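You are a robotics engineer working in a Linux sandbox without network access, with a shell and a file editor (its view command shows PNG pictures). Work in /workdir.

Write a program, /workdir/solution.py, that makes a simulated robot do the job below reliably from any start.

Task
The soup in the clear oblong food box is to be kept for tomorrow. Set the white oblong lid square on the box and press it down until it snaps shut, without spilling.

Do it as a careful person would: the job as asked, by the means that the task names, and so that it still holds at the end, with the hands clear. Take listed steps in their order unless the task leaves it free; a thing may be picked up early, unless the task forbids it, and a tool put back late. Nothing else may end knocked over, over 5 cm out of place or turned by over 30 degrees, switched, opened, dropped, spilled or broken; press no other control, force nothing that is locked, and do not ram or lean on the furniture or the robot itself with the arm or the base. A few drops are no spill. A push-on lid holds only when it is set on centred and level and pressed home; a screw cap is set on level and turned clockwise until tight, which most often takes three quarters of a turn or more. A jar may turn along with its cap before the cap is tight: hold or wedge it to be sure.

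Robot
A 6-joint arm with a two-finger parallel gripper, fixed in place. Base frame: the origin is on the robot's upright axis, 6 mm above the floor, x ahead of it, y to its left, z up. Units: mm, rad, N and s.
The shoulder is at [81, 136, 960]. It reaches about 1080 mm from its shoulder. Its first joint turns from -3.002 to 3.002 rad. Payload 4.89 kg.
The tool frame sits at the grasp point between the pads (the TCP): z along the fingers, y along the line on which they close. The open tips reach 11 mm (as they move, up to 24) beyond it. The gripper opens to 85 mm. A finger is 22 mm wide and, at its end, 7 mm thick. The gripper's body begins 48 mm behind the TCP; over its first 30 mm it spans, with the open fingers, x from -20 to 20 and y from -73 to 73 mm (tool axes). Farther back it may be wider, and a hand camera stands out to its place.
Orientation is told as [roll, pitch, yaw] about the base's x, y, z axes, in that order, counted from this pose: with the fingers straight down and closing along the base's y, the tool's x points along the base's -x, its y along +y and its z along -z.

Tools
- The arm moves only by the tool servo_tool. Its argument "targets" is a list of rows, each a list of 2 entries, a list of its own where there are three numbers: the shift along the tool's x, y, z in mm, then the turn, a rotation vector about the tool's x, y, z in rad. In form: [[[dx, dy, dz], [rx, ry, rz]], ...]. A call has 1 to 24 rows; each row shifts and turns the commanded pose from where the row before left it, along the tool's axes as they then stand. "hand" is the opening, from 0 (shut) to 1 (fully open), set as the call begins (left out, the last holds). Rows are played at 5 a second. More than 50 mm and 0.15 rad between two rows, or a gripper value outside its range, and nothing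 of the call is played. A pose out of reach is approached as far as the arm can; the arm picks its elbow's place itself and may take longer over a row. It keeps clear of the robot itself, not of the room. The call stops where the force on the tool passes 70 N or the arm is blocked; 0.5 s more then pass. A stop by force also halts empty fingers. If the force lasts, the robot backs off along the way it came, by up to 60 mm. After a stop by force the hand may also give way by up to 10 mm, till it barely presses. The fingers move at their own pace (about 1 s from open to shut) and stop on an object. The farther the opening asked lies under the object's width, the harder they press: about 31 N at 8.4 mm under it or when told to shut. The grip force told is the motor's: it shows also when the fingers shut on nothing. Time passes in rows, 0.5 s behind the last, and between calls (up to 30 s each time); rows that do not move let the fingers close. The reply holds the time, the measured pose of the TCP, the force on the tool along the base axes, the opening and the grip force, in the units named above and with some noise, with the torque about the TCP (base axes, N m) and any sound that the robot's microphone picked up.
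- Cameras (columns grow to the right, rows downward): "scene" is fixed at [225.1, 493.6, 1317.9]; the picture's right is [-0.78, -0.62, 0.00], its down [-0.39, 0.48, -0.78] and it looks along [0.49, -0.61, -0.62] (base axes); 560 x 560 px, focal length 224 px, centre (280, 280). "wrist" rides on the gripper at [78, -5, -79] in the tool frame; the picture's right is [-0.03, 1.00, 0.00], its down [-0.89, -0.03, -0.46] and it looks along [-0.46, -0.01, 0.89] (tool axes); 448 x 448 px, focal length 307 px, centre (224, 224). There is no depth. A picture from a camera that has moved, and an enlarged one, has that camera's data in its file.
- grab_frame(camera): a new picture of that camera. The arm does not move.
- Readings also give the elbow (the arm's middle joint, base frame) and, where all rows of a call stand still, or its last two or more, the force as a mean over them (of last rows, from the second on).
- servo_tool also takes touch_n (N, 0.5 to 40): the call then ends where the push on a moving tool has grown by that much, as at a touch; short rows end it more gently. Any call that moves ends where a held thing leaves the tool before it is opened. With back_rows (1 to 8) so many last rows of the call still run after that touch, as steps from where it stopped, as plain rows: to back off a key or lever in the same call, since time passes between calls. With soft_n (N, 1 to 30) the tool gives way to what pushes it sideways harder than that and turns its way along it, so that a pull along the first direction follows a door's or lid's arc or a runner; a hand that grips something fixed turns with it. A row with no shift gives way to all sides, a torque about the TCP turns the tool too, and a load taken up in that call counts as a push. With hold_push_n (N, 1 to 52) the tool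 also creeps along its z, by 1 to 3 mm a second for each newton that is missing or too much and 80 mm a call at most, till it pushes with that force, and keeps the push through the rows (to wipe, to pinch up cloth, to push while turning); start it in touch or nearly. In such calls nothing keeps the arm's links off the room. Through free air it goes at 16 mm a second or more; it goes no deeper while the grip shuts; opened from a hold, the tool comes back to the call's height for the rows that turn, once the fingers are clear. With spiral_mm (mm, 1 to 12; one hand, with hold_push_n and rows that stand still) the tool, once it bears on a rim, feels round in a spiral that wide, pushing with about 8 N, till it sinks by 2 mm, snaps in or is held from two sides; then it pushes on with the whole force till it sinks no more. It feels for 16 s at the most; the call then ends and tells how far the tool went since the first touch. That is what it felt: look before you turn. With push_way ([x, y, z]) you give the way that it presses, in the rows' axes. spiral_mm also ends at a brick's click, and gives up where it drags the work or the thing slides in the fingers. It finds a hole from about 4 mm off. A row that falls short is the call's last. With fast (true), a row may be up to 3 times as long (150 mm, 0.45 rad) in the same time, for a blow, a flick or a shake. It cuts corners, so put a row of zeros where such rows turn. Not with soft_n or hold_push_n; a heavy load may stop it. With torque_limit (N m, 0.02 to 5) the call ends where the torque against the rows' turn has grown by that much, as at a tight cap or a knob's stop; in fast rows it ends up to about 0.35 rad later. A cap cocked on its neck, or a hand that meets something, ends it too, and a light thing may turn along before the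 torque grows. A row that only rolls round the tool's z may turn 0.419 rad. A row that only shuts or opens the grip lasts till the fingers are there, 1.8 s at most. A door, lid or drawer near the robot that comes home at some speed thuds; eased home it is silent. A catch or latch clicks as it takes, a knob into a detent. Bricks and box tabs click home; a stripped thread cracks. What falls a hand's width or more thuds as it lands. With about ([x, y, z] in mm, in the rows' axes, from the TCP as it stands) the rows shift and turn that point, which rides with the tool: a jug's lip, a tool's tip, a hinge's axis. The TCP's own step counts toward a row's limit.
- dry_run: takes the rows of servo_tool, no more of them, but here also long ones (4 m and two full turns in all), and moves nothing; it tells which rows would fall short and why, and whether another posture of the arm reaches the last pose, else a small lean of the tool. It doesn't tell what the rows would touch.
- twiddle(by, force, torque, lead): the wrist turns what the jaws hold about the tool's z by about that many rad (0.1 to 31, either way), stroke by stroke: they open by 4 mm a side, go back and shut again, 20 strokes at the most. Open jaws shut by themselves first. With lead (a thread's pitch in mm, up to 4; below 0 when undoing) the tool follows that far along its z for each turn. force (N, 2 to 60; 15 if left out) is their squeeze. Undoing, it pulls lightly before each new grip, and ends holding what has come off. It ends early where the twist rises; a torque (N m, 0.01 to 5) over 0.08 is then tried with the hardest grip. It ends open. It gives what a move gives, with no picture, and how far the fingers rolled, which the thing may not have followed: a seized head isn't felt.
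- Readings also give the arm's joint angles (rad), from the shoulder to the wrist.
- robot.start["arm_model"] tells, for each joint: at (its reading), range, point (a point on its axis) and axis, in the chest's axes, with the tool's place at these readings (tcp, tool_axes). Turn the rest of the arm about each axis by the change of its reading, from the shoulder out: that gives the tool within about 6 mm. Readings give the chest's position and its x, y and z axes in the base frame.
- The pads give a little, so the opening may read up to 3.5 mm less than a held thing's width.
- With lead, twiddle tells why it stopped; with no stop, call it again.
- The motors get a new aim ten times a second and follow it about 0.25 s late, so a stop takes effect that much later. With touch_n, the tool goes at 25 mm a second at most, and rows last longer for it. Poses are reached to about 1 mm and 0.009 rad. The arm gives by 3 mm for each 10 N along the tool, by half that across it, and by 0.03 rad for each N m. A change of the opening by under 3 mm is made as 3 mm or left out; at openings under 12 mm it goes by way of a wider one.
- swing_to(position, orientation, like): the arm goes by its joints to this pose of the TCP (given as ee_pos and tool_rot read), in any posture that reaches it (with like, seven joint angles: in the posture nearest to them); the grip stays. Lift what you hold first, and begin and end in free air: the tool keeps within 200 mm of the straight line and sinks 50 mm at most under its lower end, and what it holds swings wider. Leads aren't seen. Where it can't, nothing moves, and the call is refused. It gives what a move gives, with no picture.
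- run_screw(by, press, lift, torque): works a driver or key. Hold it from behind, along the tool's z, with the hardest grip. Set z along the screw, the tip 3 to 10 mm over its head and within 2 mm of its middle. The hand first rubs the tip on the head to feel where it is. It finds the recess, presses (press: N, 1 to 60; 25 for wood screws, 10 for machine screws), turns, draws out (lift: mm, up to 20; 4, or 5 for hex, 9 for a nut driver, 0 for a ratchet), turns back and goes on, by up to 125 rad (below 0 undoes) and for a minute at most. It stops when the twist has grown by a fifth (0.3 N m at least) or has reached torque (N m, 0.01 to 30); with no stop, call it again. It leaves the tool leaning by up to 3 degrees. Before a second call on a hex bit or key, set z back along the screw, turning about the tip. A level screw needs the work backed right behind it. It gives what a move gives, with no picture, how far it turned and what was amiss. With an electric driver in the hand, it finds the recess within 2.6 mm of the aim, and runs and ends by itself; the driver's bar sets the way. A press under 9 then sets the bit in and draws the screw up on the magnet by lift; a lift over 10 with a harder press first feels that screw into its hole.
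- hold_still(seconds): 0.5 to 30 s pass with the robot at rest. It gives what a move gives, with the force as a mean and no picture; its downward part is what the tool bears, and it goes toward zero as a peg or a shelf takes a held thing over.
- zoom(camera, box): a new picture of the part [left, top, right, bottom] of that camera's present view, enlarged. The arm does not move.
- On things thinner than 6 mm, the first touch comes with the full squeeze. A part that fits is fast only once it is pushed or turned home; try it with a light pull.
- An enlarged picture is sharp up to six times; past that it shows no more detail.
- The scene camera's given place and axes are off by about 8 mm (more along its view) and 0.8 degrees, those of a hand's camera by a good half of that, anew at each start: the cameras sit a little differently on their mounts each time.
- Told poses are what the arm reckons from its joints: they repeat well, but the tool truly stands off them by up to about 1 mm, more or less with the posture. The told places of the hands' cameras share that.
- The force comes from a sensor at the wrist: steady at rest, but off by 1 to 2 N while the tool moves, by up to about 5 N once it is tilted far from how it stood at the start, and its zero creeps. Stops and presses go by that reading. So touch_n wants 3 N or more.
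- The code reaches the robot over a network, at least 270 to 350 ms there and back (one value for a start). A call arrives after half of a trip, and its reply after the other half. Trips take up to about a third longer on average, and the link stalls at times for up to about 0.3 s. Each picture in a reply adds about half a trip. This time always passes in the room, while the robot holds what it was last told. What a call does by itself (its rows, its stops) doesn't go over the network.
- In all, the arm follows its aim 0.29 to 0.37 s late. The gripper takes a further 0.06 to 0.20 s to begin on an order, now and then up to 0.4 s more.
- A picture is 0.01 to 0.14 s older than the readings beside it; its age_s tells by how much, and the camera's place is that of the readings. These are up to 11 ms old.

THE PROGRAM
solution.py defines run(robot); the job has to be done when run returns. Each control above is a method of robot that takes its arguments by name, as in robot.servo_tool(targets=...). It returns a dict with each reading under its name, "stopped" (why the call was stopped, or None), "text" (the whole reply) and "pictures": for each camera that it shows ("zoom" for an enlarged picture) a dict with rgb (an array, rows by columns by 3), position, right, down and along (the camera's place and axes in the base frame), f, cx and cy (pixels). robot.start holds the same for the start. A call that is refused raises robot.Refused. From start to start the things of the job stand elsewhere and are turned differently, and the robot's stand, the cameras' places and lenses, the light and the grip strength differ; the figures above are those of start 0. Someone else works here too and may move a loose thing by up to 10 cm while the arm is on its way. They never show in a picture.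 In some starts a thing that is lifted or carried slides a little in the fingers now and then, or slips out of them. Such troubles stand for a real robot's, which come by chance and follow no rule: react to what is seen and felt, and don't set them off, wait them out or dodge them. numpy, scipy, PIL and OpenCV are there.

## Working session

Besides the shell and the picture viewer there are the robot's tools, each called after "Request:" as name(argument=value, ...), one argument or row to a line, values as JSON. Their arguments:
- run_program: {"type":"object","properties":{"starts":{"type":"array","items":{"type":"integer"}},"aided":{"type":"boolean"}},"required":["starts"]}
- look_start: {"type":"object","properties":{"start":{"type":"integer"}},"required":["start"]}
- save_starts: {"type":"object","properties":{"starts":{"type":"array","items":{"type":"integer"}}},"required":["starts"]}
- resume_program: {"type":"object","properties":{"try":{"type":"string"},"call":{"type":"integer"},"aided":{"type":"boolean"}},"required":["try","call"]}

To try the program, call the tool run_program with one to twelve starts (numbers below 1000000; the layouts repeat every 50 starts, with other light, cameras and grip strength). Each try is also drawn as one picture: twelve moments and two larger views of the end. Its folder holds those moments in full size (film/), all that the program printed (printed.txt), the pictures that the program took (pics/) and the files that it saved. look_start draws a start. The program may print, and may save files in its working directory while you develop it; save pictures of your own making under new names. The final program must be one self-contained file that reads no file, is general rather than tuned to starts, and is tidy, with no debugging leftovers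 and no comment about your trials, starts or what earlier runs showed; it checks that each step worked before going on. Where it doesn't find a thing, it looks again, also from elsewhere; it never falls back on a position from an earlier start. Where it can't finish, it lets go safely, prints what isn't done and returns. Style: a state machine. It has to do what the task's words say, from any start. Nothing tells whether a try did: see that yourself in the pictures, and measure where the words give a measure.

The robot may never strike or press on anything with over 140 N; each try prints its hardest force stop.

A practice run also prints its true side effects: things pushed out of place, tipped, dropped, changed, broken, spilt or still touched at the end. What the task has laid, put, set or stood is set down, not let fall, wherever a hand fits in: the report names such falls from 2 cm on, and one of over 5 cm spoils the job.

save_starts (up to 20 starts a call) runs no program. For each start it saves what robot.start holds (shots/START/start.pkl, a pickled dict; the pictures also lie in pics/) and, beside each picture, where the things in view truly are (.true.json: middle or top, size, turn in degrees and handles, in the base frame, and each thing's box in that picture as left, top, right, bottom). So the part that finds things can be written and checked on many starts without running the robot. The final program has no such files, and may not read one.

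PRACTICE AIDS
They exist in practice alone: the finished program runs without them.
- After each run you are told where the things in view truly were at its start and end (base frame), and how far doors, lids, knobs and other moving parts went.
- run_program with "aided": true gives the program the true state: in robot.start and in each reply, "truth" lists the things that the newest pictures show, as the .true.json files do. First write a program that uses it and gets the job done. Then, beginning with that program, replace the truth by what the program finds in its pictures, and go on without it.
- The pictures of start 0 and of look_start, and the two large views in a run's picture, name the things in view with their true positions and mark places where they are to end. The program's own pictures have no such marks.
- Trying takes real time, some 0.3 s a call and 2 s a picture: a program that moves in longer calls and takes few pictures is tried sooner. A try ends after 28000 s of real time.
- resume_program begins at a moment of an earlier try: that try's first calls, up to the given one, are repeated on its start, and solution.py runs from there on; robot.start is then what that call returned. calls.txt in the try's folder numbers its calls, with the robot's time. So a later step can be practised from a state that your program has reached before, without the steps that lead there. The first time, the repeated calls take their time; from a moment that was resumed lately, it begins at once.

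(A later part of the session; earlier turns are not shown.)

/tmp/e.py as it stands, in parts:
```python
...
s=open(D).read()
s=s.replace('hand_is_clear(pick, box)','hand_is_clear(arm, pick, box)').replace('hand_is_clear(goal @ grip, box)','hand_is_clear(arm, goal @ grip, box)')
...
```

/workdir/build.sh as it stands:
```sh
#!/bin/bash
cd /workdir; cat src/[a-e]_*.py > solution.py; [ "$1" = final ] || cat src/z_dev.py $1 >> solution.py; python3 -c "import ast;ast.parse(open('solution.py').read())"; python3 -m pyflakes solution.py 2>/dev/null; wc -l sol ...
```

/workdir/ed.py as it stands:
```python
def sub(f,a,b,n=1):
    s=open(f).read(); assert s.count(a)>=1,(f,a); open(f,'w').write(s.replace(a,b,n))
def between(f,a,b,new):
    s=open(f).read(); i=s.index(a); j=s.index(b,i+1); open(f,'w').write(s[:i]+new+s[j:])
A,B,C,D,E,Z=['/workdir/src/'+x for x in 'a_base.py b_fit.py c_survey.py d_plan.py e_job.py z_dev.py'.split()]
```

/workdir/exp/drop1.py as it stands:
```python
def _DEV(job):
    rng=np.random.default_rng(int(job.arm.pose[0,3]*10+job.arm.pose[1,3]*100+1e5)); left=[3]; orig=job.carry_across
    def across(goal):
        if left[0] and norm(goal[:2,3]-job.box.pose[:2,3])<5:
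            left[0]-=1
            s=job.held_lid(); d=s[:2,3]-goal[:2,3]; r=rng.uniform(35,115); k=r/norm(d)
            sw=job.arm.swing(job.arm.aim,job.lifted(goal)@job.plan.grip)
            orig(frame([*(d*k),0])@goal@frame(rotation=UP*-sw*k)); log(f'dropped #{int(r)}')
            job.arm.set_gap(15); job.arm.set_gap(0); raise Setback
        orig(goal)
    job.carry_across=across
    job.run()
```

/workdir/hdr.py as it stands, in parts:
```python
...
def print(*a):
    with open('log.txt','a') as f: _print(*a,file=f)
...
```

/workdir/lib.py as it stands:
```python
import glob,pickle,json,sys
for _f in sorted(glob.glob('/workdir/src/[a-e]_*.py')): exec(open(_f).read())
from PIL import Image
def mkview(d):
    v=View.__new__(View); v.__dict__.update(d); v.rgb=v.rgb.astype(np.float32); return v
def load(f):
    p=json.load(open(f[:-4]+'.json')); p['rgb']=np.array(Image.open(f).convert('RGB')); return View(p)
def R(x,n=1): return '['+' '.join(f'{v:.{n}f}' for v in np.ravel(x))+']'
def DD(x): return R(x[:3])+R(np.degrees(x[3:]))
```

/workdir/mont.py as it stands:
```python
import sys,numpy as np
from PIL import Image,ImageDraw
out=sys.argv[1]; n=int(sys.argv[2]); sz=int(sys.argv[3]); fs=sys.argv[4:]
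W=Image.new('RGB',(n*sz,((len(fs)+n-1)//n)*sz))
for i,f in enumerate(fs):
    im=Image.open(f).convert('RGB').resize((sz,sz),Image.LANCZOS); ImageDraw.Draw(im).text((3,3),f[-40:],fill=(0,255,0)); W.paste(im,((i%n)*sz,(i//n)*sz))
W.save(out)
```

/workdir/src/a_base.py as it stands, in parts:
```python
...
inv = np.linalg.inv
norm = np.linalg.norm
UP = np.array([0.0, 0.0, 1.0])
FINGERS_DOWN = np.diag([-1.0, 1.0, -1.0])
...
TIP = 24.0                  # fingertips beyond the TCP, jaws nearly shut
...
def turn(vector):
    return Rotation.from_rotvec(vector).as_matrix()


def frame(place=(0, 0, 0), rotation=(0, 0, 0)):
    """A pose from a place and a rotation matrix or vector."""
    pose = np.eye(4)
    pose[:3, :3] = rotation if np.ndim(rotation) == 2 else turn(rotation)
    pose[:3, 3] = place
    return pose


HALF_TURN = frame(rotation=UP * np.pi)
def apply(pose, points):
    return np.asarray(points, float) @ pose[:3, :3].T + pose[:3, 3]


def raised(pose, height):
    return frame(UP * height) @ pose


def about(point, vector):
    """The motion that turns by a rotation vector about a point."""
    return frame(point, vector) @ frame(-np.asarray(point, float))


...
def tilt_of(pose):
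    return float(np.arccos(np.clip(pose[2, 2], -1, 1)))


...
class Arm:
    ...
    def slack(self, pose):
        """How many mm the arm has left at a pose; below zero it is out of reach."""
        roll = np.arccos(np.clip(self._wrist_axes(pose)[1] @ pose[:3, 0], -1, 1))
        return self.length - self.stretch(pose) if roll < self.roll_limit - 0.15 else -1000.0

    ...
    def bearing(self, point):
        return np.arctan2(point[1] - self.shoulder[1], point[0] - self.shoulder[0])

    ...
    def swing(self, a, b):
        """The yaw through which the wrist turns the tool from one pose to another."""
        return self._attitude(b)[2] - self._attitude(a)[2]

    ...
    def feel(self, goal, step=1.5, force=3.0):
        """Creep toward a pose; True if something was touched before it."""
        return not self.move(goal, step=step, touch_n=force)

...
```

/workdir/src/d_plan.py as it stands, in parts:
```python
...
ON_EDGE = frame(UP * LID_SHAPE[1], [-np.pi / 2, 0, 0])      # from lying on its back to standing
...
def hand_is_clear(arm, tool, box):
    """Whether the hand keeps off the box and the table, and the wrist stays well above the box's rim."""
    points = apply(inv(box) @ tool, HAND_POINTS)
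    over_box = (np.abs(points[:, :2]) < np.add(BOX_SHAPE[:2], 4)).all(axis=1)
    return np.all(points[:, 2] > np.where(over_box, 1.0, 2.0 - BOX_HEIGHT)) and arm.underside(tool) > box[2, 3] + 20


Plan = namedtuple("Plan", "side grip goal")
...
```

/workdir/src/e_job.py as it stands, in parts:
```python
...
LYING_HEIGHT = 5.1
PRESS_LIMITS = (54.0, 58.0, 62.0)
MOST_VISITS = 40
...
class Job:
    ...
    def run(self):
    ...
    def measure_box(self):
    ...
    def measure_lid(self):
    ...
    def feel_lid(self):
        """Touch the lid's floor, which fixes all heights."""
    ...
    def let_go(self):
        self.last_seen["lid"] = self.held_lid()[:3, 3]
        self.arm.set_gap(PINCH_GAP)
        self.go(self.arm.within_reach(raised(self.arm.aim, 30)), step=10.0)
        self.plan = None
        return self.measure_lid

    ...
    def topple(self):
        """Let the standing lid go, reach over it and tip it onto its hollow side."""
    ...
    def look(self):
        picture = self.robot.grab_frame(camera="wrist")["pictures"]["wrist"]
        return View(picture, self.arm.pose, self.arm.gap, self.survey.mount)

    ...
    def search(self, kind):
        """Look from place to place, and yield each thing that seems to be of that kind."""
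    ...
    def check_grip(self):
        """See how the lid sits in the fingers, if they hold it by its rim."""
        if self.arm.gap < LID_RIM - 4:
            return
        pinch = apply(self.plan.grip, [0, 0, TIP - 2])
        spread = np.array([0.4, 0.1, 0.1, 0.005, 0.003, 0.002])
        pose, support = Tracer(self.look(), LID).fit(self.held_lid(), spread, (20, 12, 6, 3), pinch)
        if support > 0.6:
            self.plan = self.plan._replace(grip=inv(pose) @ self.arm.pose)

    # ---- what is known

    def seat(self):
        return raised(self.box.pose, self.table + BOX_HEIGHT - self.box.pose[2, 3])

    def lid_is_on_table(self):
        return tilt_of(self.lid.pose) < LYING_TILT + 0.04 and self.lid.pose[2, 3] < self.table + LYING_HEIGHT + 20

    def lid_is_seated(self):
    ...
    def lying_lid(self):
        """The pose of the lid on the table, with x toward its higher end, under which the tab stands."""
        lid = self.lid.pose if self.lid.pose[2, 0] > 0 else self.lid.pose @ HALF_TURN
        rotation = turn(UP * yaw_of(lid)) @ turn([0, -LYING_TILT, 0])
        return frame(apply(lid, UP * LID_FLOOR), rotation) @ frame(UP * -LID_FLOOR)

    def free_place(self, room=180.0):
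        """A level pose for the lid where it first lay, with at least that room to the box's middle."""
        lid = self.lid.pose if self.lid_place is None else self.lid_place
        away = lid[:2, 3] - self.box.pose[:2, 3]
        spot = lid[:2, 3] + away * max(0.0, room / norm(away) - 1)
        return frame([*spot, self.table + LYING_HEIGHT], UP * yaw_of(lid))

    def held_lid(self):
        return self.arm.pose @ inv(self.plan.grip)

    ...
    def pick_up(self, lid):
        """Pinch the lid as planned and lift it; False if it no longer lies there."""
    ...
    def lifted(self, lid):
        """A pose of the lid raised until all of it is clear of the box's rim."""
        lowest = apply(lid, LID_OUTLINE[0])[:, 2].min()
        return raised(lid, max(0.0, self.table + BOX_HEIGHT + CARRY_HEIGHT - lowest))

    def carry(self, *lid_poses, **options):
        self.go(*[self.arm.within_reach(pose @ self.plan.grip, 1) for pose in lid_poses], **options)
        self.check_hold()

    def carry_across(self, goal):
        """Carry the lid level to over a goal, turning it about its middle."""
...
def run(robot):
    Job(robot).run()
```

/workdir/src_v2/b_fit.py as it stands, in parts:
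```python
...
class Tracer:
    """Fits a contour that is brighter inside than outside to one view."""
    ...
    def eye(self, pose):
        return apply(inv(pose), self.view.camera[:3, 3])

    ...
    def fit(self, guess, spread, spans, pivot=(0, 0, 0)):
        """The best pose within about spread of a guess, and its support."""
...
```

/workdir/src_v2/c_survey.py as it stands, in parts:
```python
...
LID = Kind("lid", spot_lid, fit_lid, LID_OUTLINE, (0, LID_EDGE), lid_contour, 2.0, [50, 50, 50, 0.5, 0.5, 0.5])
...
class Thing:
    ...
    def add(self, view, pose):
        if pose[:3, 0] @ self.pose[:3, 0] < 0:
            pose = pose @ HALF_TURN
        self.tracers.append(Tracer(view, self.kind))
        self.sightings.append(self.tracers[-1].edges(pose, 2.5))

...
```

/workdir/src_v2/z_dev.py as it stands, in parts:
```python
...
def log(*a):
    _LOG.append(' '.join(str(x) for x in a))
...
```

```bash
cd /workdir && r=$(ls -d runs/*_start47 | tail -1); echo $r; grep -v "'hand': 1.0" $r/log.txt | cut -c1-170 | grep -v "^    #" | head -70; grep -B10 -A6 "^topple" $r/log.txt | cut -c1-150
```

```text
runs/037_start47
measure_box #0 t=0
  take_in True box [837.4 -13.0 824.3] yaw 90.4 slope [0.000 0.000] sup [1.00 0.92 0.97 0.94] M [-5.5 -4.1 -6.7][0.2 0.1 0.0]
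measure_lid #10 t=651.5
  take_in True lid [1013.9 -180.5 770.6] yaw 101.7 slope [-0.006 0.001] sup [0.80 0.80 0.89 0.90] M [-5.1 -2.5 -9.8][0.2 0.0 -0.0]
upend #19 t=673.2
  lid_unmoved True 1.0
  grip change [0.0 -0.0 0.0][0.0 -0.0 -0.0] share 1.0 gap 3.5 33.2 [1013 -179 792] tilt 180 err [0.4 -1.5 0.7] 0.6 slope [-0.002 0.003]
  #30 STOP stopped in row 10: the force on the tool changed by as much as was ask [] [3.3 -5.0 -0.3]
topple #30 t=702.1
measure_lid #35 t=716.7
  take_in True lid [1025 -172 782] tilt 3 err [-0.3 -0.1 -1.8] 0.4 slope [0.058 0.008] sup [0.97 1.00 0.89 1.00] M [-4.6 -3.1 -8.6][0.2 -0.1 0.0]
feel_lid #43 t=734.1
  lid_unmoved True 0.87
  #46 STOP stopped in row 8: the force on the tool changed by as much as was aske [] [1.3 0.4 1.3]
  touch 2.54 over table 17.5 lean 0.28
  felt lid [1025 -172 782] tilt 3 err [-0.6 -0.0 0.0] 0.5 slope [0.059 0.009] box [837 -13 799] tilt 0 err [0.5 -0.1 -0.9] 0.5 slope [0.000 0.000] dz -0.8 M [-4.7 -2.3 -1
grasp #47 t=743.6
  box_unmoved True True 0
  plan (1, '[28.0 43.0 13.8]', '[-0.19 -0.08]', 7, 198, -1.31) 0.0s
  lid_unmoved True 0.83
  grip change [-1.0 0.1 -0.3][0.3 -0.0 0.1] share 0.9 gap 12.0 38.2 [1025 -172 796] tilt 4 err [0.2 -0.1 0.5] 0.4 slope [0.061 0.006]
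bring_over #56 t=757.2
  grip change [0.0 0.0 0.0][-0.0 0.0 0.0] share 0.1 gap 12.0 37.8 [839 -11 857] tilt 8 err [-0.7 -1.6 3.0] -0.5 slope [-0.002 0.002]
  box_unmoved True True 0
set_on #59 t=762.9
  #61 STOP stopped in row 8: the force on the tool changed by as much as was aske [] [1.3 -0.5 -0.4]
  set at [4.9 -0.6 8.9][-0.0 0.5 0.0]
put_back #61 t=767.7
  grip change [-0.0 0.0 0.0][0.0 0.0 -0.0] share 0.31 gap 12.0 38.0 [1011 -167 858] tilt 7 err [1.4 -0.3 2.7] -0.0 slope [-0.002 0.002]
  #66 STOP stopped in row 9: the force on the tool changed by as much as was aske [] [0.0 0.8 0.5]
let_go #66 t=778.2
measure_lid #68 t=781.6
  take_in True lid [1011 -167 782] tilt 3 err [-0.0 -0.4 -0.2] 0.6 slope [0.059 0.007] sup [0.98 1.00 0.91 1.00] M [-4.5 -2.4 -10.3][0.2 -0.1 -0.1]
feel_lid #76 t=798.6
  lid_unmoved True 0.87
  #79 STOP stopped in row 9: the force on the tool changed by as much as was aske [] [1.0 0.5 1.3]
  touch 0.89 over table 18.4 lean 0.22
  felt lid [1012 -167 782] tilt 3 err [-1.0 -0.4 -0.1] 0.6 slope [0.060 0.007] box [837 -13 799] tilt 0 err [0.5 -0.1 -0.7] 0.5 slope [0.000 0.000] dz -0.6 M [-4.5 -2.3 -
grasp #80 t=808.5
  box_unmoved False True 0
measure_box #80 t=808.5
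  take_in True box [837 -13 799] tilt 0 err [0.5 -0.1 -1.1] 0.6 slope [0.000 0.000] sup [0.99 0.96 0.94 0.97] M [-4.7 -2.3 -10.3][0.2 -0.1 -0.1]
grasp #89 t=826.7
  box_unmoved True True 0
  plan (-1, '[28.0 -43.0 13.1]', '[-0.13 0.08]', 12, 194, 1.57) 0.0s
  lid_unmoved True 1.0
  grip change [-0.5 -0.4 -0.6][-0.7 -0.0 0.2] share 1.0 gap 12.0 37.7 [1012 -167 796] tilt 3 err [-1.0 -0.3 0.6] -0.1 slope [0.061 -0.015]
bring_over #99 t=848.9
  grip change [0.0 0.1 0.1][0.2 0.0 0.1] share 1.0 gap 12.0 37.7 [838 -13 860] tilt 0 err [-0.2 -0.1 -0.2] 0.5 slope [0.001 0.002]
  box_unmoved True True 0
set_on #102 t=853.3
  #111 STOP stopped in row 6: the force on the tool changed by as much as was aske [] [0.3 0.7 2.3]
  set at [-2.5 3.7 -8.0][0.0 -0.0 0.1]
let_go #111 t=871.5
measure_lid #113 t=874.8
  take_in True lid [842 -10 829] tilt 0 err [0.3 -0.0 -0.1] 0.5 slope [-0.001 0.004] sup [1.00 1.00 1.00 1.00] M [-4.6 -2.4 -10.4][0.2 -0.1 -0.1]
press #121 t=893.0
  lid_unmoved True 0.9
  #124 STOP stopped in row 10: the force on the tool changed by as much as was ask [] [0.9 -0.1 1.1]
  touch 0.61 over table 65.3 lean 0.0
  #127 STOP None ['heard: snap'] [-1.3 0.6 9.7]
measure_lid #129 t=910.8
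  take_in True lid [842 -10 828] tilt 0 err [0.1 -0.1 -0.6] 0.4 slope [-0.001 0.002] sup [1.00 1.00 1.00 1.00] M [-4.8 -2.4 -10.3][0.2 -0.1 0.0]
finish #137 t=927.2
end 138 932.3
    #23 5 {} [983.4 -99.7 805.0] [-0.002 0.583 -2.941] F [0.7 1.2 1.5] gap 24.0 0.0
    #24 2 {'hand': 0.0} [983.4 -99.7 805.2] [0.001 0.583 -2.939] F [0.8 1.2 2.0] gap 3.5 33.3
    #25 3 {} [983.4 -99.8 820.5] [-0.002 0.583 -2.941] F [0.4 0.5 0.6] gap 3.5 33.2
  grip change [0.0 -0.0 0.0][0.0 -0.0 -0.0] share 1.0 gap 3.5 33.2 [1013 -179 792] tilt 180 err [0.4 -1.5 0.7] 0.6 slope [-0.002 0.003]
    #26 5 {} [983.9 -100.0 887.9] [-0.002 0.583 -2.941] F [0.9 1.2 1.0] gap 3.5 33.3
    #27 23 {} [922.1 -248.0 888.9] [0.073 0.571 -1.690] F [-1.4 3.0 0.7] gap 3.5 33.1
    #28 15 {} [931.8 -199.8 865.4] [-0.005 -0.988 -1.726] F [3.1 -5.3 -1.5] gap 3.5 32.8
    #29 4 {} [931.4 -200.0 841.4] [0.004 -0.989 -1.735] F [2.9 -5.8 -0.7] gap 3.5 33.2
    #30 13 {'touch_n': 3.0} [931.5 -200.3 830.8] [0.005 -0.989 -1.737] F [3.3 -5.0 -0.3] gap 3.5 33.1
  #30 STOP stopped in row 10: the force on the tool changed by as much as was ask [] [3.3 -5.0 -0.3]
topple #30 t=702.1
    #31 2 {'hand': 0.28} [931.5 -200.4 830.9] [0.005 -0.989 -1.737] F [2.7 -5.1 -0.6] gap 24.0 0.0
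    #32 6 {} [938.0 -158.8 858.2] [0.005 -0.989 -1.735] F [3.2 -5.3 -0.8] gap 24.0 0.0
    #33 24 {'hand': 0.0} [996.3 -277.5 931.5] [-0.002 -0.356 -0.285] F [1.1 -0.6 0.3] gap 0.0 30.5
    #34 4 {'hand': 0.0} [996.8 -277.5 879.5] [-0.003 -0.326 -0.282] F [0.9 0.1 0.6] gap 0.0 31.4
    #35 12 {} [1005.9 -225.9 879.1] [0.000 -0.298 -0.236] F [0.8 -0.2 0.3] gap 0.0 30.8
measure_lid #35 t=716.7
```

```bash
cd /workdir && cat > t17.py <<'EOF'
from lib import *
import re,os,time
num=lambda s:[float(x) for x in s.split()]
for r in sorted(glob.glob('runs/02[3-9]_*')+glob.glob('runs/03[0-9]_*')):
    if not os.path.exists(r+'/log.txt'): continue
    pics=[(np.array(json.load(open(f))['position']),f[:-5]+'.png') for f in sorted(glob.glob(r+'/pics/*_wrist.json'))]
    M=np.eye(4)
    for l in open(r+'/log.txt'):
        m=re.search(r' M \[(.*?)\]\[(.*?)\]',l)
        if m: M=frame(num(m[1]),np.radians(num(m[2])))
        m=re.match(r'    #(\d+) \d+ \{.*?\} \[(.*?)\] \[(.*?)\]',l)
        if m: n=m[1]; tool=frame(num(m[2]),Rotation.from_euler('xyz',num(m[3])).as_matrix()@FINGERS_DOWN)
        m=re.search(r'share ([\d.]+) gap ([\d.]+) [\d.]+ \[(.*?)\] tilt (\d+) err \[(.*?)\] \S+ slope \[(.*?)\]',l)
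        if m and float(m[1])<0.72 and float(m[2])>8:
            cam=apply(tool,[78,-5,-79]); c=np.add(num(m[3]),num(m[5]))
            cands=[]
            for p,f in pics:
                if norm(p-cam)<22:
                    v=load(f)
                    if v.told[:3,0]@tool[:3,1]>.99: cands.append((norm(p-cam),f))
            f=min(cands)[1]; v=load(f); v.tool=tool; v.gap=float(m[2]); v.camera=v.told@M
            sl=num(m[6]); best=None
            yaw=np.arctan2(tool[1,1],tool[0,1])-np.pi/2; pinch0=apply(tool,[0,0,22])
            if abs(sl[0])+abs(sl[1])>.03: continue
            g=frame(c-UP*8.3,UP*yaw); pinch=apply(inv(g),pinch0); tr=Tracer(v,LID); o=[]
            for p in (0,.08,-.08,.16,-.16,.24,-.24):
                pose,q=tr.fit(g@about(pinch,[0,p,0]),np.array([0.4,0.1,0.1,0.005,0.003,0.002]),(20,12,6,3),pinch)
                o.append((round(q,2),round(np.degrees(tilt_of(pose)),1),R(apply(pose,[0,0,8.3])-num(m[3]))))
            print(r[5:],n,f[-13:-10],'was',m[1],'true tilt',m[4],'->',max(o),[float(x[0]) for x in o])
EOF
python3 t17.py | sed 's/np.float64//g'
```

```text
025_start0 70 097 was 0.53 true tilt 0 -> ((0.76), (4.5), '[-0.3 -0.1 0.1]') [0.53, 0.0, 0.76, 0.0, 0.48, 0.0, 0.61]
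026_start0 95 126 was 0.57 true tilt 0 -> ((0.83), (0.3), '[-1.2 0.1 0.7]') [0.83, 0.18, 0.55, 0.0, 0.45, 0.0, 0.68]
027_start54 119 149 was 0.42 true tilt 5 -> ((0.67), (5.3), '[0.4 -0.7 2.3]') [0.32, 0.67, 0.42, 0.24, 0.41, 0.0, 0.41]
027_start60 170 206 was 0.59 true tilt 4 -> ((0.87), (4.1), '[0.1 -0.1 1.3]') [0.54, 0.87, 0.34, 0.48, 0.3, 0.45, 0.27]
028_start62 162 199 was 0.22 true tilt 10 -> ((0.35), (10.5), '[0.0 0.2 6.3]') [0.17, 0.17, 0.19, 0.15, 0.35, 0.11, 0.27]
037_start47 57 385 was 0.1 true tilt 8 -> ((0.59), (5.7), '[-0.5 -1.1 1.7]') [0.14, 0.59, 0.0, 0.49, 0.4, 0.12, 0.0]
037_start47 63 392 was 0.31 true tilt 7 -> ((0.75), (5.5), '[0.5 0.0 1.8]') [0.29, 0.75, 0.22, 0.37, 0.18, 0.07, 0.0]
```

```bash
cd /workdir && for sp in "2,0.1,1,0.005,0.02,0.002" "3,0.2,3,0.005,0.05,0.002"; do echo $sp; sed "s/0.4,0.1,0.1,0.005,0.003,0.002/$sp/; s/<0.72/<0.9/" t17.py > /tmp/t17b.py; PYTHONPATH=. python3 /tmp/t17b.py | sed 's/np.float64//g'; done
```

```text
2,0.1,1,0.005,0.02,0.002
3,0.2,3,0.005,0.05,0.002Traceback (most recent call last):
  File "/tmp/t17b.py", line 1, in <module>
    from lib import *
  File "/workdir/lib.py", line 2, in <module>
    for _f in sorted(glob.glob('/workdir/src/[a-e]_*.py')): exec(open(_f).read())
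                                                            ~~~~^^^^^^^^^^^^^^^^^
  File "<string>", line 15, in <module>
ModuleNotFoundError: No module named 'cv2'
Traceback (most recent call last):
  File "/tmp/t17b.py", line 1, in <module>
    from lib import *
  File "/workdir/lib.py", line 2, in <module>
    for _f in sorted(glob.glob('/workdir/src/[a-e]_*.py')): exec(open(_f).read())
                                                            ~~~~^^^^^^^^^^^^^^^^^
  File "<string>", line 15, in <module>
ModuleNotFoundError: No module named 'cv2'
```

```bash
cd /workdir && for sp in "2,0.1,1,0.005,0.02,0.002" "3,0.2,3,0.005,0.05,0.002"; do echo $sp; sed "s/0.4,0.1,0.1,0.005,0.003,0.002/$sp/; s/<0.72/<0.9/" t17.py > t17b.py; python3 t17b.py | sed 's/np.float64//g'; done
```

```text
2,0.1,1,0.005,0.02,0.002
023_start16 110 139 was 0.8 true tilt 1 -> ((1.0), (0.7), '[-0.5 -0.6 1.9]') [0.99, 0.99, 1.0, 0.99, 1.0, 0.98, 1.0]
023_start22 63 084 was 0.89 true tilt 0 -> ((0.92), (0.4), '[0.4 -1.1 1.1]') [0.92, 0.92, 0.91, 0.92, 0.9, 0.63, 0.9]
025_start0 70 097 was 0.53 true tilt 0 -> ((0.8), (6.9), '[0.4 0.2 -0.8]') [0.51, 0.61, 0.71, 0.36, 0.8, 0.0, 0.64]
026_start0 95 126 was 0.57 true tilt 0 -> ((0.81), (0.4), '[-1.4 0.0 0.4]') [0.42, 0.6, 0.81, 0.34, 0.66, 0.0, 0.65]
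027_start53 316 366 was 0.88 true tilt 0 -> ((0.98), (2.2), '[0.8 0.6 -0.1]') [0.88, 0.64, 0.98, 0.0, 0.92, 0.0, 0.82]
027_start54 119 149 was 0.42 true tilt 5 -> ((0.62), (6.0), '[0.2 -0.6 3.0]') [0.62, 0.6, 0.56, 0.53, 0.55, 0.49, 0.55]
027_start55 56 075 was 0.89 true tilt 1 -> ((0.91), (0.7), '[0.1 -0.3 -0.5]') [0.9, 0.89, 0.91, 0.89, 0.91, 0.89, 0.91]
027_start60 54 071 was 0.88 true tilt 0 -> ((0.88), (0.4), '[0.7 0.1 1.1]') [0.88, 0.88, 0.88, 0.88, 0.88, 0.56, 0.88]
027_start60 170 206 was 0.59 true tilt 4 -> ((0.96), (3.9), '[-0.4 0.2 0.8]') [0.96, 0.96, 0.96, 0.96, 0.96, 0.96, 0.94]
028_start62 91 118 was 0.87 true tilt 1 -> ((0.95), (0.9), '[0.7 -0.6 2.1]') [0.95, 0.93, 0.94, 0.92, 0.94, 0.9, 0.94]
028_start62 162 199 was 0.22 true tilt 10 -> ((0.74), (5.9), '[0.4 1.0 -6.1]') [0.24, 0.73, 0.41, 0.7, 0.74, 0.07, 0.74]
030_start62 267 401 was 0.85 true tilt 1 -> ((0.84), (0.3), '[0.1 -1.4 0.6]') [0.84, 0.84, 0.84, 0.83, 0.83, 0.84, 0.83]
037_start47 57 385 was 0.1 true tilt 8 -> ((0.77), (6.5), '[-0.4 -1.3 1.8]') [0.75, 0.74, 0.77, 0.74, 0.71, 0.72, 0.77]
037_start47 63 392 was 0.31 true tilt 7 -> ((0.71), (4.8), '[0.7 -0.4 4.1]') [0.64, 0.63, 0.68, 0.58, 0.69, 0.57, 0.71]
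3,0.2,3,0.005,0.05,0.002
023_start16 110 139 was 0.8 true tilt 1 -> ((0.99), (0.7), '[-0.6 -0.6 2.0]') [0.99, 0.99, 0.99, 0.99, 0.99, 0.99, 0.99]
023_start22 63 084 was 0.89 true tilt 0 -> ((0.92), (0.4), '[0.4 -1.1 1.1]') [0.92, 0.92, 0.92, 0.92, 0.92, 0.63, 0.92]
025_start0 70 097 was 0.53 true tilt 0 -> ((0.81), (0.3), '[-1.3 -0.3 -0.2]') [0.49, 0.41, 0.81, 0.45, 0.79, 0.0, 0.71]
026_start0 95 126 was 0.57 true tilt 0 -> ((0.7), (7.4), '[0.2 0.4 0.1]') [0.65, 0.63, 0.42, 0.62, 0.7, 0.0, 0.67]
027_start53 316 366 was 0.88 true tilt 0 -> ((0.98), (1.8), '[0.8 0.5 0.1]') [0.9, 0.9, 0.98, 0.0, 0.92, 0.0, 0.53]
027_start54 119 149 was 0.42 true tilt 5 -> ((0.67), (5.9), '[0.8 -0.2 2.7]') [0.67, 0.61, 0.55, 0.56, 0.55, 0.53, 0.55]
027_start55 56 075 was 0.89 true tilt 1 -> ((0.9), (0.6), '[0.1 -0.3 -0.5]') [0.9, 0.9, 0.9, 0.9, 0.9, 0.9, 0.9]
027_start60 54 071 was 0.88 true tilt 0 -> ((0.88), (0.3), '[0.7 0.1 1.1]') [0.88, 0.88, 0.88, 0.88, 0.88, 0.56, 0.88]
027_start60 170 206 was 0.59 true tilt 4 -> ((0.96), (3.8), '[-0.5 0.3 0.7]') [0.96, 0.96, 0.96, 0.96, 0.96, 0.96, 0.96]
028_start62 91 118 was 0.87 true tilt 1 -> ((0.96), (0.9), '[0.6 -0.7 2.2]') [0.95, 0.95, 0.95, 0.95, 0.94, 0.96, 0.94]
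028_start62 162 199 was 0.22 true tilt 10 -> ((0.86), (4.7), '[1.2 -0.5 -5.1]') [0.42, 0.85, 0.63, 0.85, 0.86, 0.3, 0.86]
030_start62 267 401 was 0.85 true tilt 1 -> ((0.89), (1.9), '[-0.6 -0.9 2.8]') [0.84, 0.84, 0.84, 0.84, 0.84, 0.84, 0.89]
037_start47 57 385 was 0.1 true tilt 8 -> ((0.77), (6.8), '[-0.1 -1.4 1.4]') [0.77, 0.75, 0.77, 0.75, 0.64, 0.73, 0.6]
037_start47 63 392 was 0.31 true tilt 7 -> ((0.63), (6.4), '[0.7 0.5 1.6]') [0.63, 0.63, 0.59, 0.6, 0.57, 0.57, 0.59]
```

```bash
cd /workdir && cat > /tmp/e.py <<'EOF'
from ed import *
between(E,'''        spread = np.array([0.4, 0.1, 0.1, 0.005, 0.003, 0.002])''','''    # ---- what is known''','''        tracer = Tracer(self.look(), LID)
        for spread, least in SLIDES:
            pose, support = tracer.fit(self.held_lid(), spread, (20, 12, 6, 3), pinch)
            if support > least:
                self.plan = self.plan._replace(grip=inv(pose) @ self.arm.pose)
                break

''')
sub(E,'''PRESS_LIMITS =''','''# A small and a large slide in the fingers: its spread (mm, rad) and the support that it needs in a picture.
SLIDES = [([0.4, 0.1, 0.1, 0.005, 0.003, 0.002], 0.6), ([3.0, 0.2, 3.0, 0.005, 0.05, 0.002], 0.66)]
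PRESS_LIMITS =''')
EOF
cp /tmp/e.py e_.py && python3 e_.py && rm e_.py && cat > exp/flip1.py <<'EOF'
def _DEV(job):
    arm=job.arm
    job.measure_box()
    for _ in range(4):
        if job.measure_lid()!=job.feel_lid: break
        job.feel_lid()
        lid=job.lying_lid(); spot=np.r_[job.free_place(245)[:2,3],job.table]
        across=frame(spot,UP*(arm.bearing(spot)+np.pi/2)); ch=[]
        for pose,end,facing,yaw in itertools.product((lid,lid@HALF_TURN),(1,-1),(np.pi/2,-np.pi/2),(.9,-.9,1.2,-1.2)):
            goal=across@frame(rotation=UP*yaw)@frame([0,-55,0])@ON_EDGE
            grip=frame([end*79,0,12.2+11*np.sin(.58)],turn([.58,0,0])@turn(UP*facing)@FINGERS_DOWN)@frame([0,0,-TIP])
            T=[pose@grip,goal@grip]
            if all(arm.slack(t)>10 and hand_is_clear(arm,t,job.seat()) for t in T): ch.append((abs(arm.swing(*T)),pose,Plan(end,grip,goal)))
        _,lid,job.plan=min(ch,key=lambda c:c[0]); goal=job.plan.goal; place=goal@inv(ON_EDGE)
        try:
            cg=job.check_grip; job.check_grip=lambda:None; job.doubted_place=job.lid.pose[:2,3]
            job.pick_up(lid); job.carry_across(place)
            job.carry(*[job.lifted(place)@frame(rotation=[a,0,0]) for a in np.linspace(0,-np.pi/2,13)])
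            job.carry(raised(goal,10),step=10); arm.feel(raised(arm.aim,-18)); job.topple()
        except Setback:
            if job.plan: job.let_go()
        job.check_grip=cg
    log('FLIPPED'); job.lid_is_sure=False
    job.run()
EOF
./build.sh exp/flip1.py
```

```text
1213 solution.py
```

Request:
run_program(
  starts=[153,161,168,173,176,178,184,198],
  aided=true,
)

```text
start 153: the program ran to its end; ended at 359 s after 153 calls; force stops 0; side effects: none; picture: runs/038_start153/film.png
truly, at the start (base frame, mm): food box middle [970.0, 306.0, 780.0], turned 93.0 degrees
truly, at the end (base frame, mm): food box middle [973.0, 304.0, 780.0], turned 93.0 degrees
The lid is on the box and has snapped shut.

start 161: the program ran to its end; ended at 463 s after 197 calls; force stops 0; side effects: none; picture: runs/038_start161/film.png
truly, at the start (base frame, mm): food box middle [829.0, 181.0, 793.0], turned -15.0 degrees
truly, at the end (base frame, mm): food box middle [834.0, 189.0, 794.0], turned -14.0 degrees
The lid is not in the fingers; looking for it again.
The lid is on the box and has snapped shut.

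start 168: the program ran to its end; ended at 631 s after 271 calls; force stops 0; side effects: none; picture: runs/038_start168/film.png
truly, at the start (base frame, mm): food box middle [944.0, 152.0, 794.0], turned 3.0 degrees
truly, at the end (base frame, mm): food box middle [947.0, 155.0, 794.0], turned 3.0 degrees
The lid is not in the fingers; looking for it again.
The lid is not in the fingers; looking for it again.
The lid is on the box and has snapped shut.

start 173: the program ran to its end; ended at 373 s after 151 calls; force stops 0; side effects: none; picture: runs/038_start173/film.png
truly, at the start (base frame, mm): food box middle [912.0, -12.0, 795.0], turned 149.0 degrees
truly, at the end (base frame, mm): food box middle [917.0, -11.0, 795.0], turned 149.0 degrees
The lid is on the box and has snapped shut.

start 176: the program ran to its end; ended at 362 s after 147 calls; force stops 0; side effects: none; picture: runs/038_start176/film.png
truly, at the start (base frame, mm): food box middle [862.0, 376.0, 786.0], turned -67.0 degrees
truly, at the end (base frame, mm): food box middle [866.0, 375.0, 786.0], turned -67.0 degrees; lid middle [866.0, 375.0, 815.0], turned 113.0 degrees
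The lid is on the box and has snapped shut.

start 178: the program ran to its end; ended at 337 s after 149 calls; force stops 0; side effects: none; picture: runs/038_start178/film.png
truly, at the start (base frame, mm): food box middle [896.0, 125.0, 790.0], turned 116.0 degrees; lid middle [797.0, -207.0, 773.0], turned -87.0 degrees
truly, at the end (base frame, mm): food box middle [899.0, 129.0, 790.0], turned 116.0 degrees
The lid is on the box and has snapped shut.

start 184: the program ran to its end; ended at 646 s after 278 calls; force stops 0; side effects: none; picture: runs/038_start184/film.png
truly, at the start (base frame, mm): food box middle [864.0, 190.0, 791.0], turned -17.0 degrees
truly, at the end (base frame, mm): food box middle [863.0, 195.0, 791.0], turned -17.0 degrees; lid middle [863.0, 195.0, 820.0], turned -17.0 degrees
The lid is not in the fingers; looking for it again.
The lid is not in the fingers; looking for it again.
The lid is not in the fingers; looking for it again.
The lid is not in the fingers; looking for it again.
The lid is on the box and has snapped shut.

start 198: the program ran to its end; ended at 443 s after 184 calls; force stops 0; side effects: none; picture: runs/038_start198/film.png
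truly, at the start (base frame, mm): food box middle [776.0, 248.0, 785.0], turned 113.0 degrees
truly, at the end (base frame, mm): food box middle [772.0, 249.0, 785.0], turned 113.0 degrees; lid middle [772.0, 249.0, 814.0], turned -67.0 degrees
The lid is on the box and has snapped shut.
```

```bash
cd /workdir && cp final_v1.py solution.py; for s in 153 161 168 173 176 178 184 198; do r=$(ls -d runs/*_start$s | tail -1); echo "== $r"; grep -E "FLIPPED|lid_unmoved False|^(recover|give_up|finish|fetch|put_back|end|set_on|upend|topple)|snap|Trace|blocked|TEXT|NOT" $r/log.txt | cut -c1-70 | sed 's/ t=.*//' | tr -s ' ' | uniq | tr '\n' '|'; echo; done
```

```text
== runs/038_start153
topple #34|FLIPPED|upend #64|topple #75|set_on #114| #142 STOP None ['heard: snap'] [-2.7 -1.5 17.3]|finish #152|end 153 358.6|
== runs/038_start161
topple #34|FLIPPED|upend #64|topple #75|recover #100|fetch #110|put_back #118|set_on #159| #186 STOP None ['heard: snap'] [-4.2 -1.1 16.8]|finish #196|end 197 463.1|
== runs/038_start168
topple #55|FLIPPED|upend #85|topple #95|recover #119|set_on #154|put_back #156|recover #195|set_on #231| #260 STOP None ['heard: snap'] [-3.8 -0.9 21.1]|finish #270|end 271 630.4|
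== runs/038_start173
 NOT recognised box|topple #35|FLIPPED| NOT recognised box|upend #65|topple #76|set_on #104| #140 STOP None ['heard: snap'] [-9.5 1.8 45.0]|finish #150|end 151 373.1|
== runs/038_start176
 NOT recognised box|topple #38|FLIPPED| NOT recognised box|upend #68|topple #80|set_on #107| #136 STOP None ['heard: snap'] [-5.0 -2.0 21.1]|finish #146|end 147 361.8|
== runs/038_start178
 NOT recognised box|topple #38|FLIPPED|upend #68|topple #80|set_on #108| #138 STOP None ['heard: snap'] [-7.5 -0.7 26.4]|finish #148|end 149 336.7|
== runs/038_start184
topple #69|FLIPPED|upend #108|recover #116|upend #126|recover #133|upend #143|recover #150|upend #160|topple #171|recover #207|set_on #242| #267 STOP None ['heard: snap'] [-2.9 -0.5 9.3]|finish #277|end 278 646.1|
== runs/038_start198
 NOT recognised box|topple #77|FLIPPED|upend #107|topple #118|set_on #147| #173 STOP None ['heard: snap'] [-4.0 -0.1 14.7]|finish #183|end 184 442.5|
```

```bash
cd /workdir && grep -B14 -A10 "^set_on #154" runs/038_start168/log.txt | cut -c1-170; ./build.sh exp/drop1.py
```

```text
  box_unmoved True True 0
  plan (1, '[14.0 43.0 11.7]', '[0.00 -0.08]', 13, 36, 0.39) 0.0s
    #144 23 {'hand': 0.28} [932.9 -205.2 835.0] [0.085 0.059 -0.342] F [0.3 -0.6 0.5] gap 23.5 0.1
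  lid_unmoved True 0.98
    #146 7 {'touch_n': 3.0} [932.2 -204.4 811.2] [0.086 0.058 -0.342] F [0.6 -0.9 0.9] gap 24.1 0.1
    #147 5 {} [931.4 -204.9 805.8] [0.079 0.062 -0.342] F [0.6 -1.1 1.7] gap 24.1 0.0
    #148 2 {'hand': 0.0} [931.8 -204.9 806.5] [0.080 0.062 -0.342] F [0.2 -1.0 4.5] gap 12.0 78.4
    #149 3 {} [931.5 -204.4 820.3] [0.078 0.059 -0.342] F [0.3 -1.1 -0.5] gap 12.0 77.7
  grip change [-0.7 0.3 0.2][-0.2 -0.0 -0.1] share 0.8 gap 12.0 77.7 [959 -166 792] tilt 4 err [-0.3 -0.8 0.2] 0.3 slope [0.060 -0.002]
    #151 5 {} [930.5 -204.1 888.3] [0.073 0.050 -0.342] F [0.1 -0.9 -0.3] gap 12.0 77.5
bring_over #151 t=363.1
    #152 13 {} [931.8 105.8 882.7] [0.075 0.002 0.053] F [0.3 -0.9 0.7] gap 12.0 77.7
  grip change [0.2 0.0 0.9][-1.1 -0.0 0.2] share 0.77 gap 12.0 77.7 [944 152 854] tilt 4 err [-0.2 -1.2 2.2] 0.1 slope [0.003 -0.018]
  box_unmoved True True 0
set_on #154 t=366.8
    #155 2 {'touch_n': 3.0} [926.5 105.4 882.3] [0.054 -0.002 0.052] F [0.3 -0.8 0.5] gap 12.0 77.5
    #156 8 {'touch_n': 3.0} [926.7 105.8 865.8] [0.052 -0.011 0.051] F [-0.1 -0.1 1.7] gap 12.0 77.8
  #156 STOP stopped in row 8: the force on the tool changed by as much as was aske [] [-0.1 -0.1 1.7]
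  set at [4.5 0.1 5.2][0.3 0.6 0.1]
put_back #156 t=372.2
    #157 3 {} [927.1 105.7 883.7] [0.052 -0.009 0.051] F [0.1 -0.3 0.3] gap 12.0 77.6
    #158 18 {} [924.8 -133.5 881.8] [0.059 -0.002 -1.826] F [-0.4 0.2 0.7] gap 12.0 77.6
  grip change [1.1 0.2 -0.8][0.9 -0.2 0.2] share 0.64 gap 12.0 77.6 [965 -157 851] tilt 5 err [-1.2 -0.5 2.8] -0.4 slope [0.002 0.014]
    #160 5 {} [924.4 -134.1 821.3] [0.070 0.000 -1.833] F [-0.6 -0.3 1.3] gap 12.0 77.7
    #161 13 {'touch_n': 3.0} [924.3 -134.2 808.6] [0.072 -0.005 -1.833] F [-0.5 -0.6 2.0] gap 12.0 77.3
1201 solution.py
```

Request:
run_program(
  starts=[230,232,236,239,240,242,244,247],
  aided=true,
)

```text
start 230: the program ran to its end; ended at 505 s after 232 calls; force stops 0; side effects: none; picture: runs/039_start230/film.png
truly, at the start (base frame, mm): food box middle [849.0, 275.0, 784.0], turned -164.0 degrees
truly, at the end (base frame, mm): food box middle [846.0, 280.0, 784.0], turned -164.0 degrees; lid middle [846.0, 280.0, 813.0], turned 16.0 degrees
The lid is not in the fingers; looking for it again.
The lid is not in the fingers; looking for it again.
The lid is not in the fingers; looking for it again.
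The lid is on the box and has snapped shut.

start 232: the program ran to its end; ended at 929 s after 418 calls; force stops 0; side effects: none; picture: runs/039_start232/film.png
truly, at the start (base frame, mm): food box middle [921.0, 128.0, 794.0], turned -75.0 degrees
truly, at the end (base frame, mm): food box middle [925.0, 132.0, 794.0], turned -74.0 degrees
The lid is not in the fingers; looking for it again.
The lid is not in the fingers; looking for it again.
The lid is not in the fingers; looking for it again.
The lid is not in the fingers; looking for it again.
The lid is not in the fingers; looking for it again.
The lid is not in the fingers; looking for it again.
The lid is not in the fingers; looking for it again.
The lid is not in the fingers; looking for it again.
The lid is on the box and has snapped shut.

start 236: the program ran to its end; ended at 555 s after 253 calls; force stops 0; side effects: none; picture: runs/039_start236/film.png
truly, at the start (base frame, mm): food box middle [864.0, 53.0, 783.0], turned -84.0 degrees
truly, at the end (base frame, mm): food box middle [868.0, 55.0, 783.0], turned -83.0 degrees
The lid is not in the fingers; looking for it again.
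The lid is not in the fingers; looking for it again.
The lid is not in the fingers; looking for it again.
The lid is on the box and has snapped shut.

start 239: the program ran to its end; ended at 531 s after 230 calls; force stops 0; side effects: none; picture: runs/039_start239/film.png
truly, at the start (base frame, mm): food box middle [940.0, 347.0, 783.0], turned 106.0 degrees
truly, at the end (base frame, mm): food box middle [944.0, 351.0, 783.0], turned 106.0 degrees
The lid is not in the fingers; looking for it again.
The lid is not in the fingers; looking for it again.
The lid is not in the fingers; looking for it again.
The lid is on the box and has snapped shut.

start 240: the program ran to its end; ended at 489 s after 227 calls; force stops 0; side effects: none; picture: runs/039_start240/film.png
truly, at the start (base frame, mm): food box middle [941.0, -21.0, 795.0], turned -10.0 degrees
truly, at the end (base frame, mm): food box middle [940.0, -15.0, 795.0], turned -10.0 degrees
The lid is not in the fingers; looking for it again.
The lid is not in the fingers; looking for it again.
The lid is not in the fingers; looking for it again.
The lid is on the box and has snapped shut.

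start 242: the program ran to its end; ended at 562 s after 253 calls; force stops 0; side effects: none; picture: runs/039_start242/film.png
truly, at the start (base frame, mm): food box middle [953.0, 31.0, 782.0], turned -84.0 degrees; lid middle [809.0, -277.0, 765.0], turned -102.0 degrees
truly, at the end (base frame, mm): food box middle [957.0, 34.0, 782.0], turned -83.0 degrees
The lid is not in the fingers; looking for it again.
The lid is not in the fingers; looking for it again.
The lid is not in the fingers; looking for it again.
The lid is on the box and has snapped shut.

start 244: the program ran to its end; ended at 724 s after 318 calls; force stops 0; side effects: none; picture: runs/039_start244/film.png
truly, at the start (base frame, mm): food box middle [898.0, 406.0, 786.0], turned 65.0 degrees
truly, at the end (base frame, mm): food box middle [903.0, 407.0, 786.0], turned 65.0 degrees
The lid is not in the fingers; looking for it again.
The lid is not in the fingers; looking for it again.
The lid is not in the fingers; looking for it again.
The lid is not in the fingers; looking for it again.
The lid is not in the fingers; looking for it again.
The lid is not in the fingers; looking for it again.
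The lid is on the box and has snapped shut.

start 247: the program ran to its end; ended at 102 s after 46 calls; force stops 0; side effects: none; picture: runs/039_start247/film.png
truly, at the start (base frame, mm): food box middle [838.0, -16.0, 799.0], turned -90.0 degrees
truly, at the end (base frame, mm): food box middle [838.0, -16.0, 799.0], turned -90.0 degrees
The lid is not in the fingers; looking for it again.
Not done: the lid is not snapped shut on the box, because no grip on it is within reach.
```

```bash
cd /workdir && cp final_v1.py solution.py; for s in 230 232 236 239 240 242 244 247; do r=$(ls -d runs/*_start$s | tail -1); echo "== $r"; grep -E "dropped|lid_unmoved False|^(recover|give_up|finish|fetch|put_back|end|set_on|upend|topple)|snap|Trace|blocked|TEXT|NOT|take_in False" $r/log.txt | cut -c1-70 | sed 's/ t=.*//' | tr -s ' ' | uniq | tr '\n' '|'; echo; done
```

```text
== runs/039_start230
 NOT recognised box|dropped #113|recover #34| NOT recognised box|dropped #86|recover #68|fetch #78|put_back #86| NOT recognised box|dropped #60|recover #126| take_in False lid [864 206 794] tilt 44 err [-0.2 1.0 0.5] 0.6 slope|fetch #145|put_back #153| NOT recognised box|set_on #193| #221 STOP None ['heard: snap'] [-3.2 2.2 18.3]|finish #231|end 232 505.1|
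== runs/039_start232
recover #32|dropped #96|recover #68|fetch #78|put_back #86|recover #124|dropped #40|recover #160|fetch #170|put_back #179|recover #215|recover #248|recover #281|dropped #78|recover #317|fetch #327|put_back #336|set_on #377| #407 STOP None ['heard: snap'] [-4.5 -0.2 24.0]|finish #417|end 418 928.6|
== runs/039_start236
dropped #78|recover #35|fetch #45|put_back #54|dropped #84|recover #94|fetch #104|put_back #113|dropped #49|recover #153|fetch #163|put_back #172|set_on #212| #242 STOP None ['heard: snap'] [-4.3 1.5 25.7]|finish #252|end 253 555.1|
== runs/039_start239
dropped #69|recover #35|fetch #45|put_back #53|dropped #61|recover #95|fetch #105|put_back #113|dropped #65|recover #155|set_on #191| #219 STOP None ['heard: snap'] [-2.4 -0.6 17.1]|finish #229|end 230 531.0|
== runs/039_start240
 NOT recognised lid|dropped #36|recover #39|fetch #49|put_back #57|dropped #113|recover #98|dropped #68|recover #133|fetch #143|put_back #151|set_on #192| #216 STOP None ['heard: snap'] [-1.6 0.6 5.4]|finish #226|end 227 488.4|
== runs/039_start242
dropped #84|recover #35|fetch #45|put_back #54|dropped #94|recover #94|fetch #104|put_back #113|dropped #53|recover #154|fetch #164|put_back #172|set_on #213| #242 STOP None ['heard: snap'] [-3.2 0.2 23.0]|finish #252|end 253 562.2|
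== runs/039_start244
dropped #48|recover #35|fetch #45|put_back #53|recover #91|dropped #98|recover #127|fetch #137|put_back #145|recover #147|dropped #46|recover #183|fetch #193|put_back #201|recover #239|set_on #275| #307 STOP None ['heard: snap'] [-3.9 -0.3 29.2]|finish #317|end 318 723.9|
== runs/039_start247
dropped #59|recover #35|fetch #45|give_up #45|end 46 101.6|
```

```bash
cd /workdir && grep -v "^    #" runs/039_start247/log.txt | cut -c1-190 | tail -14; python3 mont.py /tmp/m.png 4 360 $(ls runs/039_start247/pics/*wrist.png | tail -4); grep -h -B1 -A1 "^fetch" runs/039*/log.txt | cut -c1-110 | grep -v "^--\|^fetch"
```

```text
  box_unmoved True True 0
  plan (-1, '[0.0 -43.0 11.7]', '[0.00 0.08]', 25, 199, 0.28) 0.0s
  lid_unmoved True 1.0
  grip change [-0.7 -0.3 0.4][0.6 0.1 0.2] share 0.98 gap 12.0 63.6 [1003 -169 797] tilt 4 err [-0.0 -0.1 0.2] -0.0 slope [0.060 0.010]
bring_over #32 t=68.4
dropped #59
recover #35 t=74.3
let_go #35 t=74.3
measure_lid #37 t=77.8
  take_in True lid [902 -67 809] tilt 45 err [-0.3 0.2 -0.2] -0.5 slope [-0.003 0.690] sup [0.95 0.96 0.70 0.92] M [0.6 0.9 -10.3][0.1 0.4 0.2]
fetch #45 t=96.1
  plan None 0.2s
give_up #45 t=96.1 no grip on it is within reach
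end 46 101.6
  take_in True lid [843 184 791] tilt 39 err [0.4 0.7 1.0] 0.1 slope [0.005 0.622] sup [0.76 0.78 0.71 0.72] M
  plan (1, '[0.0 43.0 11.7]', '[0.00 -0.08]', 100, 42, 1.89) 0.1s
  take_in True lid [864 206 794] tilt 44 err [-0.3 0.8 0.4] 0.6 slope [0.011 0.670] sup [0.97 0.90 0.67 0.66] 
  plan (1, '[0.0 43.0 11.7]', '[0.00 -0.08]', 83, 42, 1.93) 0.1s
  take_in True lid [946 35 816] tilt 24 err [-0.4 0.2 -0.5] -0.5 slope [0.404 -0.005] sup [1.00 1.00 1.00 0.95
  plan (1, '[0.0 43.0 11.7]', '[0.00 -0.08]', 64, 42, -0.08) 0.0s
  take_in True lid [925 85 829] tilt 11 err [0.2 0.3 0.0] 0.2 slope [0.138 -0.127] sup [1.00 0.97 1.00 1.00] M
  plan (1, '[0.0 43.0 11.7]', '[0.00 -0.08]', 139, 42, -0.08) 0.0s
  take_in True lid [948 39 817] tilt 25 err [-0.4 0.8 -0.0] 0.2 slope [0.422 0.005] sup [1.00 1.00 1.00 0.89] 
  plan (1, '[-14.0 43.0 11.7]', '[0.00 -0.08]', 55, 38, -0.08) 0.0s
  take_in True lid [807 -32 791] tilt 40 err [0.6 0.7 -0.0] -0.5 slope [-0.003 -0.632] sup [1.00 0.98 0.97 0.9
  plan (-1, '[14.0 -43.0 11.7]', '[0.00 0.08]', 260, 136, -0.0) 0.1s
  take_in True lid [809 -31 791] tilt 40 err [0.6 0.7 0.3] 0.3 slope [0.005 -0.632] sup [0.99 0.97 0.97 0.97] 
  plan (-1, '[14.0 -43.0 11.7]', '[0.00 0.08]', 277, 136, 0.34) 0.1s
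  take_in True lid [810 -40 791] tilt 40 err [0.9 0.4 0.6] -0.2 slope [0.010 -0.631] sup [0.98 0.97 0.97 0.97]
  plan (-1, '[14.0 -43.0 11.7]', '[0.00 0.08]', 275, 136, 0.36) 0.1s
  take_in True lid [905 241 791] tilt 40 err [0.6 -0.2 0.8] -0.1 slope [0.004 -0.630] sup [0.95 0.95 0.95 0.96
  plan (-1, '[0.0 -43.0 11.7]', '[0.00 0.08]', 144, 64, 2.61) 0.1s
  take_in True lid [900 236 791] tilt 40 err [1.1 -0.3 0.5] 0.2 slope [-0.000 -0.635] sup [0.96 1.00 0.95 1.00
  plan (-1, '[0.0 -43.0 11.7]', '[0.00 0.08]', 150, 64, 2.59) 0.1s
  take_in True lid [931 -82 806] tilt 47 err [0.1 1.9 1.0] 0.6 slope [-0.008 -0.719] sup [0.89 0.79 0.67 0.67]
  plan (-1, '[0.0 -43.0 11.7]', '[0.00 0.08]', 44, 94, 1.6) 0.1s
  take_in True lid [899 -93 802] tilt 40 err [0.1 1.6 1.2] 0.1 slope [-0.008 -0.621] sup [0.91 0.91 0.74 0.68]
  plan (-1, '[0.0 -43.0 11.7]', '[0.00 0.08]', 105, 94, 1.84) 0.1s
  take_in True lid [893 -41 790] tilt 40 err [-0.1 -0.2 -0.7] 0.1 slope [0.003 -0.633] sup [0.98 0.99 0.97 0.9
  plan (-1, '[0.0 -43.0 11.7]', '[0.00 0.08]', 186, 61, -0.66) 0.1s
  take_in True lid [893 -71 790] tilt 40 err [0.4 -0.0 -0.6] -0.1 slope [0.005 -0.629] sup [0.98 0.94 0.97 0.9
  plan (-1, '[0.0 -43.0 11.7]', '[0.00 0.08]', 186, 61, -0.55) 0.1s
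  take_in True lid [887 -31 790] tilt 40 err [0.8 -0.4 -0.5] 0.2 slope [0.004 -0.630] sup [0.97 0.93 0.95 0.97
  plan (-1, '[0.0 -43.0 11.7]', '[0.00 0.08]', 197, 61, -0.53) 0.1s
  take_in True lid [899 356 820] tilt 12 err [0.3 0.6 0.8] 0.1 slope [0.102 0.165] sup [0.99 1.00 0.98 0.99] M
  plan (1, '[0.0 43.0 11.7]', '[0.00 -0.08]', 37, 75, -0.08) 0.0s
  take_in True lid [912 302 794] tilt 40 err [-1.2 0.8 2.2] 0.0 slope [0.003 0.614] sup [0.67 0.72 0.64 0.68] 
  plan (1, '[-28.0 43.0 13.1]', '[0.13 -0.08]', 27, 103, 0.37) 0.1s
  take_in True lid [889 359 820] tilt 10 err [0.3 0.1 1.4] 0.2 slope [0.094 0.131] sup [0.97 1.00 0.98 0.90] M
  plan (1, '[0.0 43.0 11.7]', '[0.00 -0.08]', 49, 75, 0.02) 0.0s
  take_in True lid [902 -67 809] tilt 45 err [-0.3 0.2 -0.2] -0.5 slope [-0.003 0.690] sup [0.95 0.96 0.70 0.9
  plan None 0.2s
```

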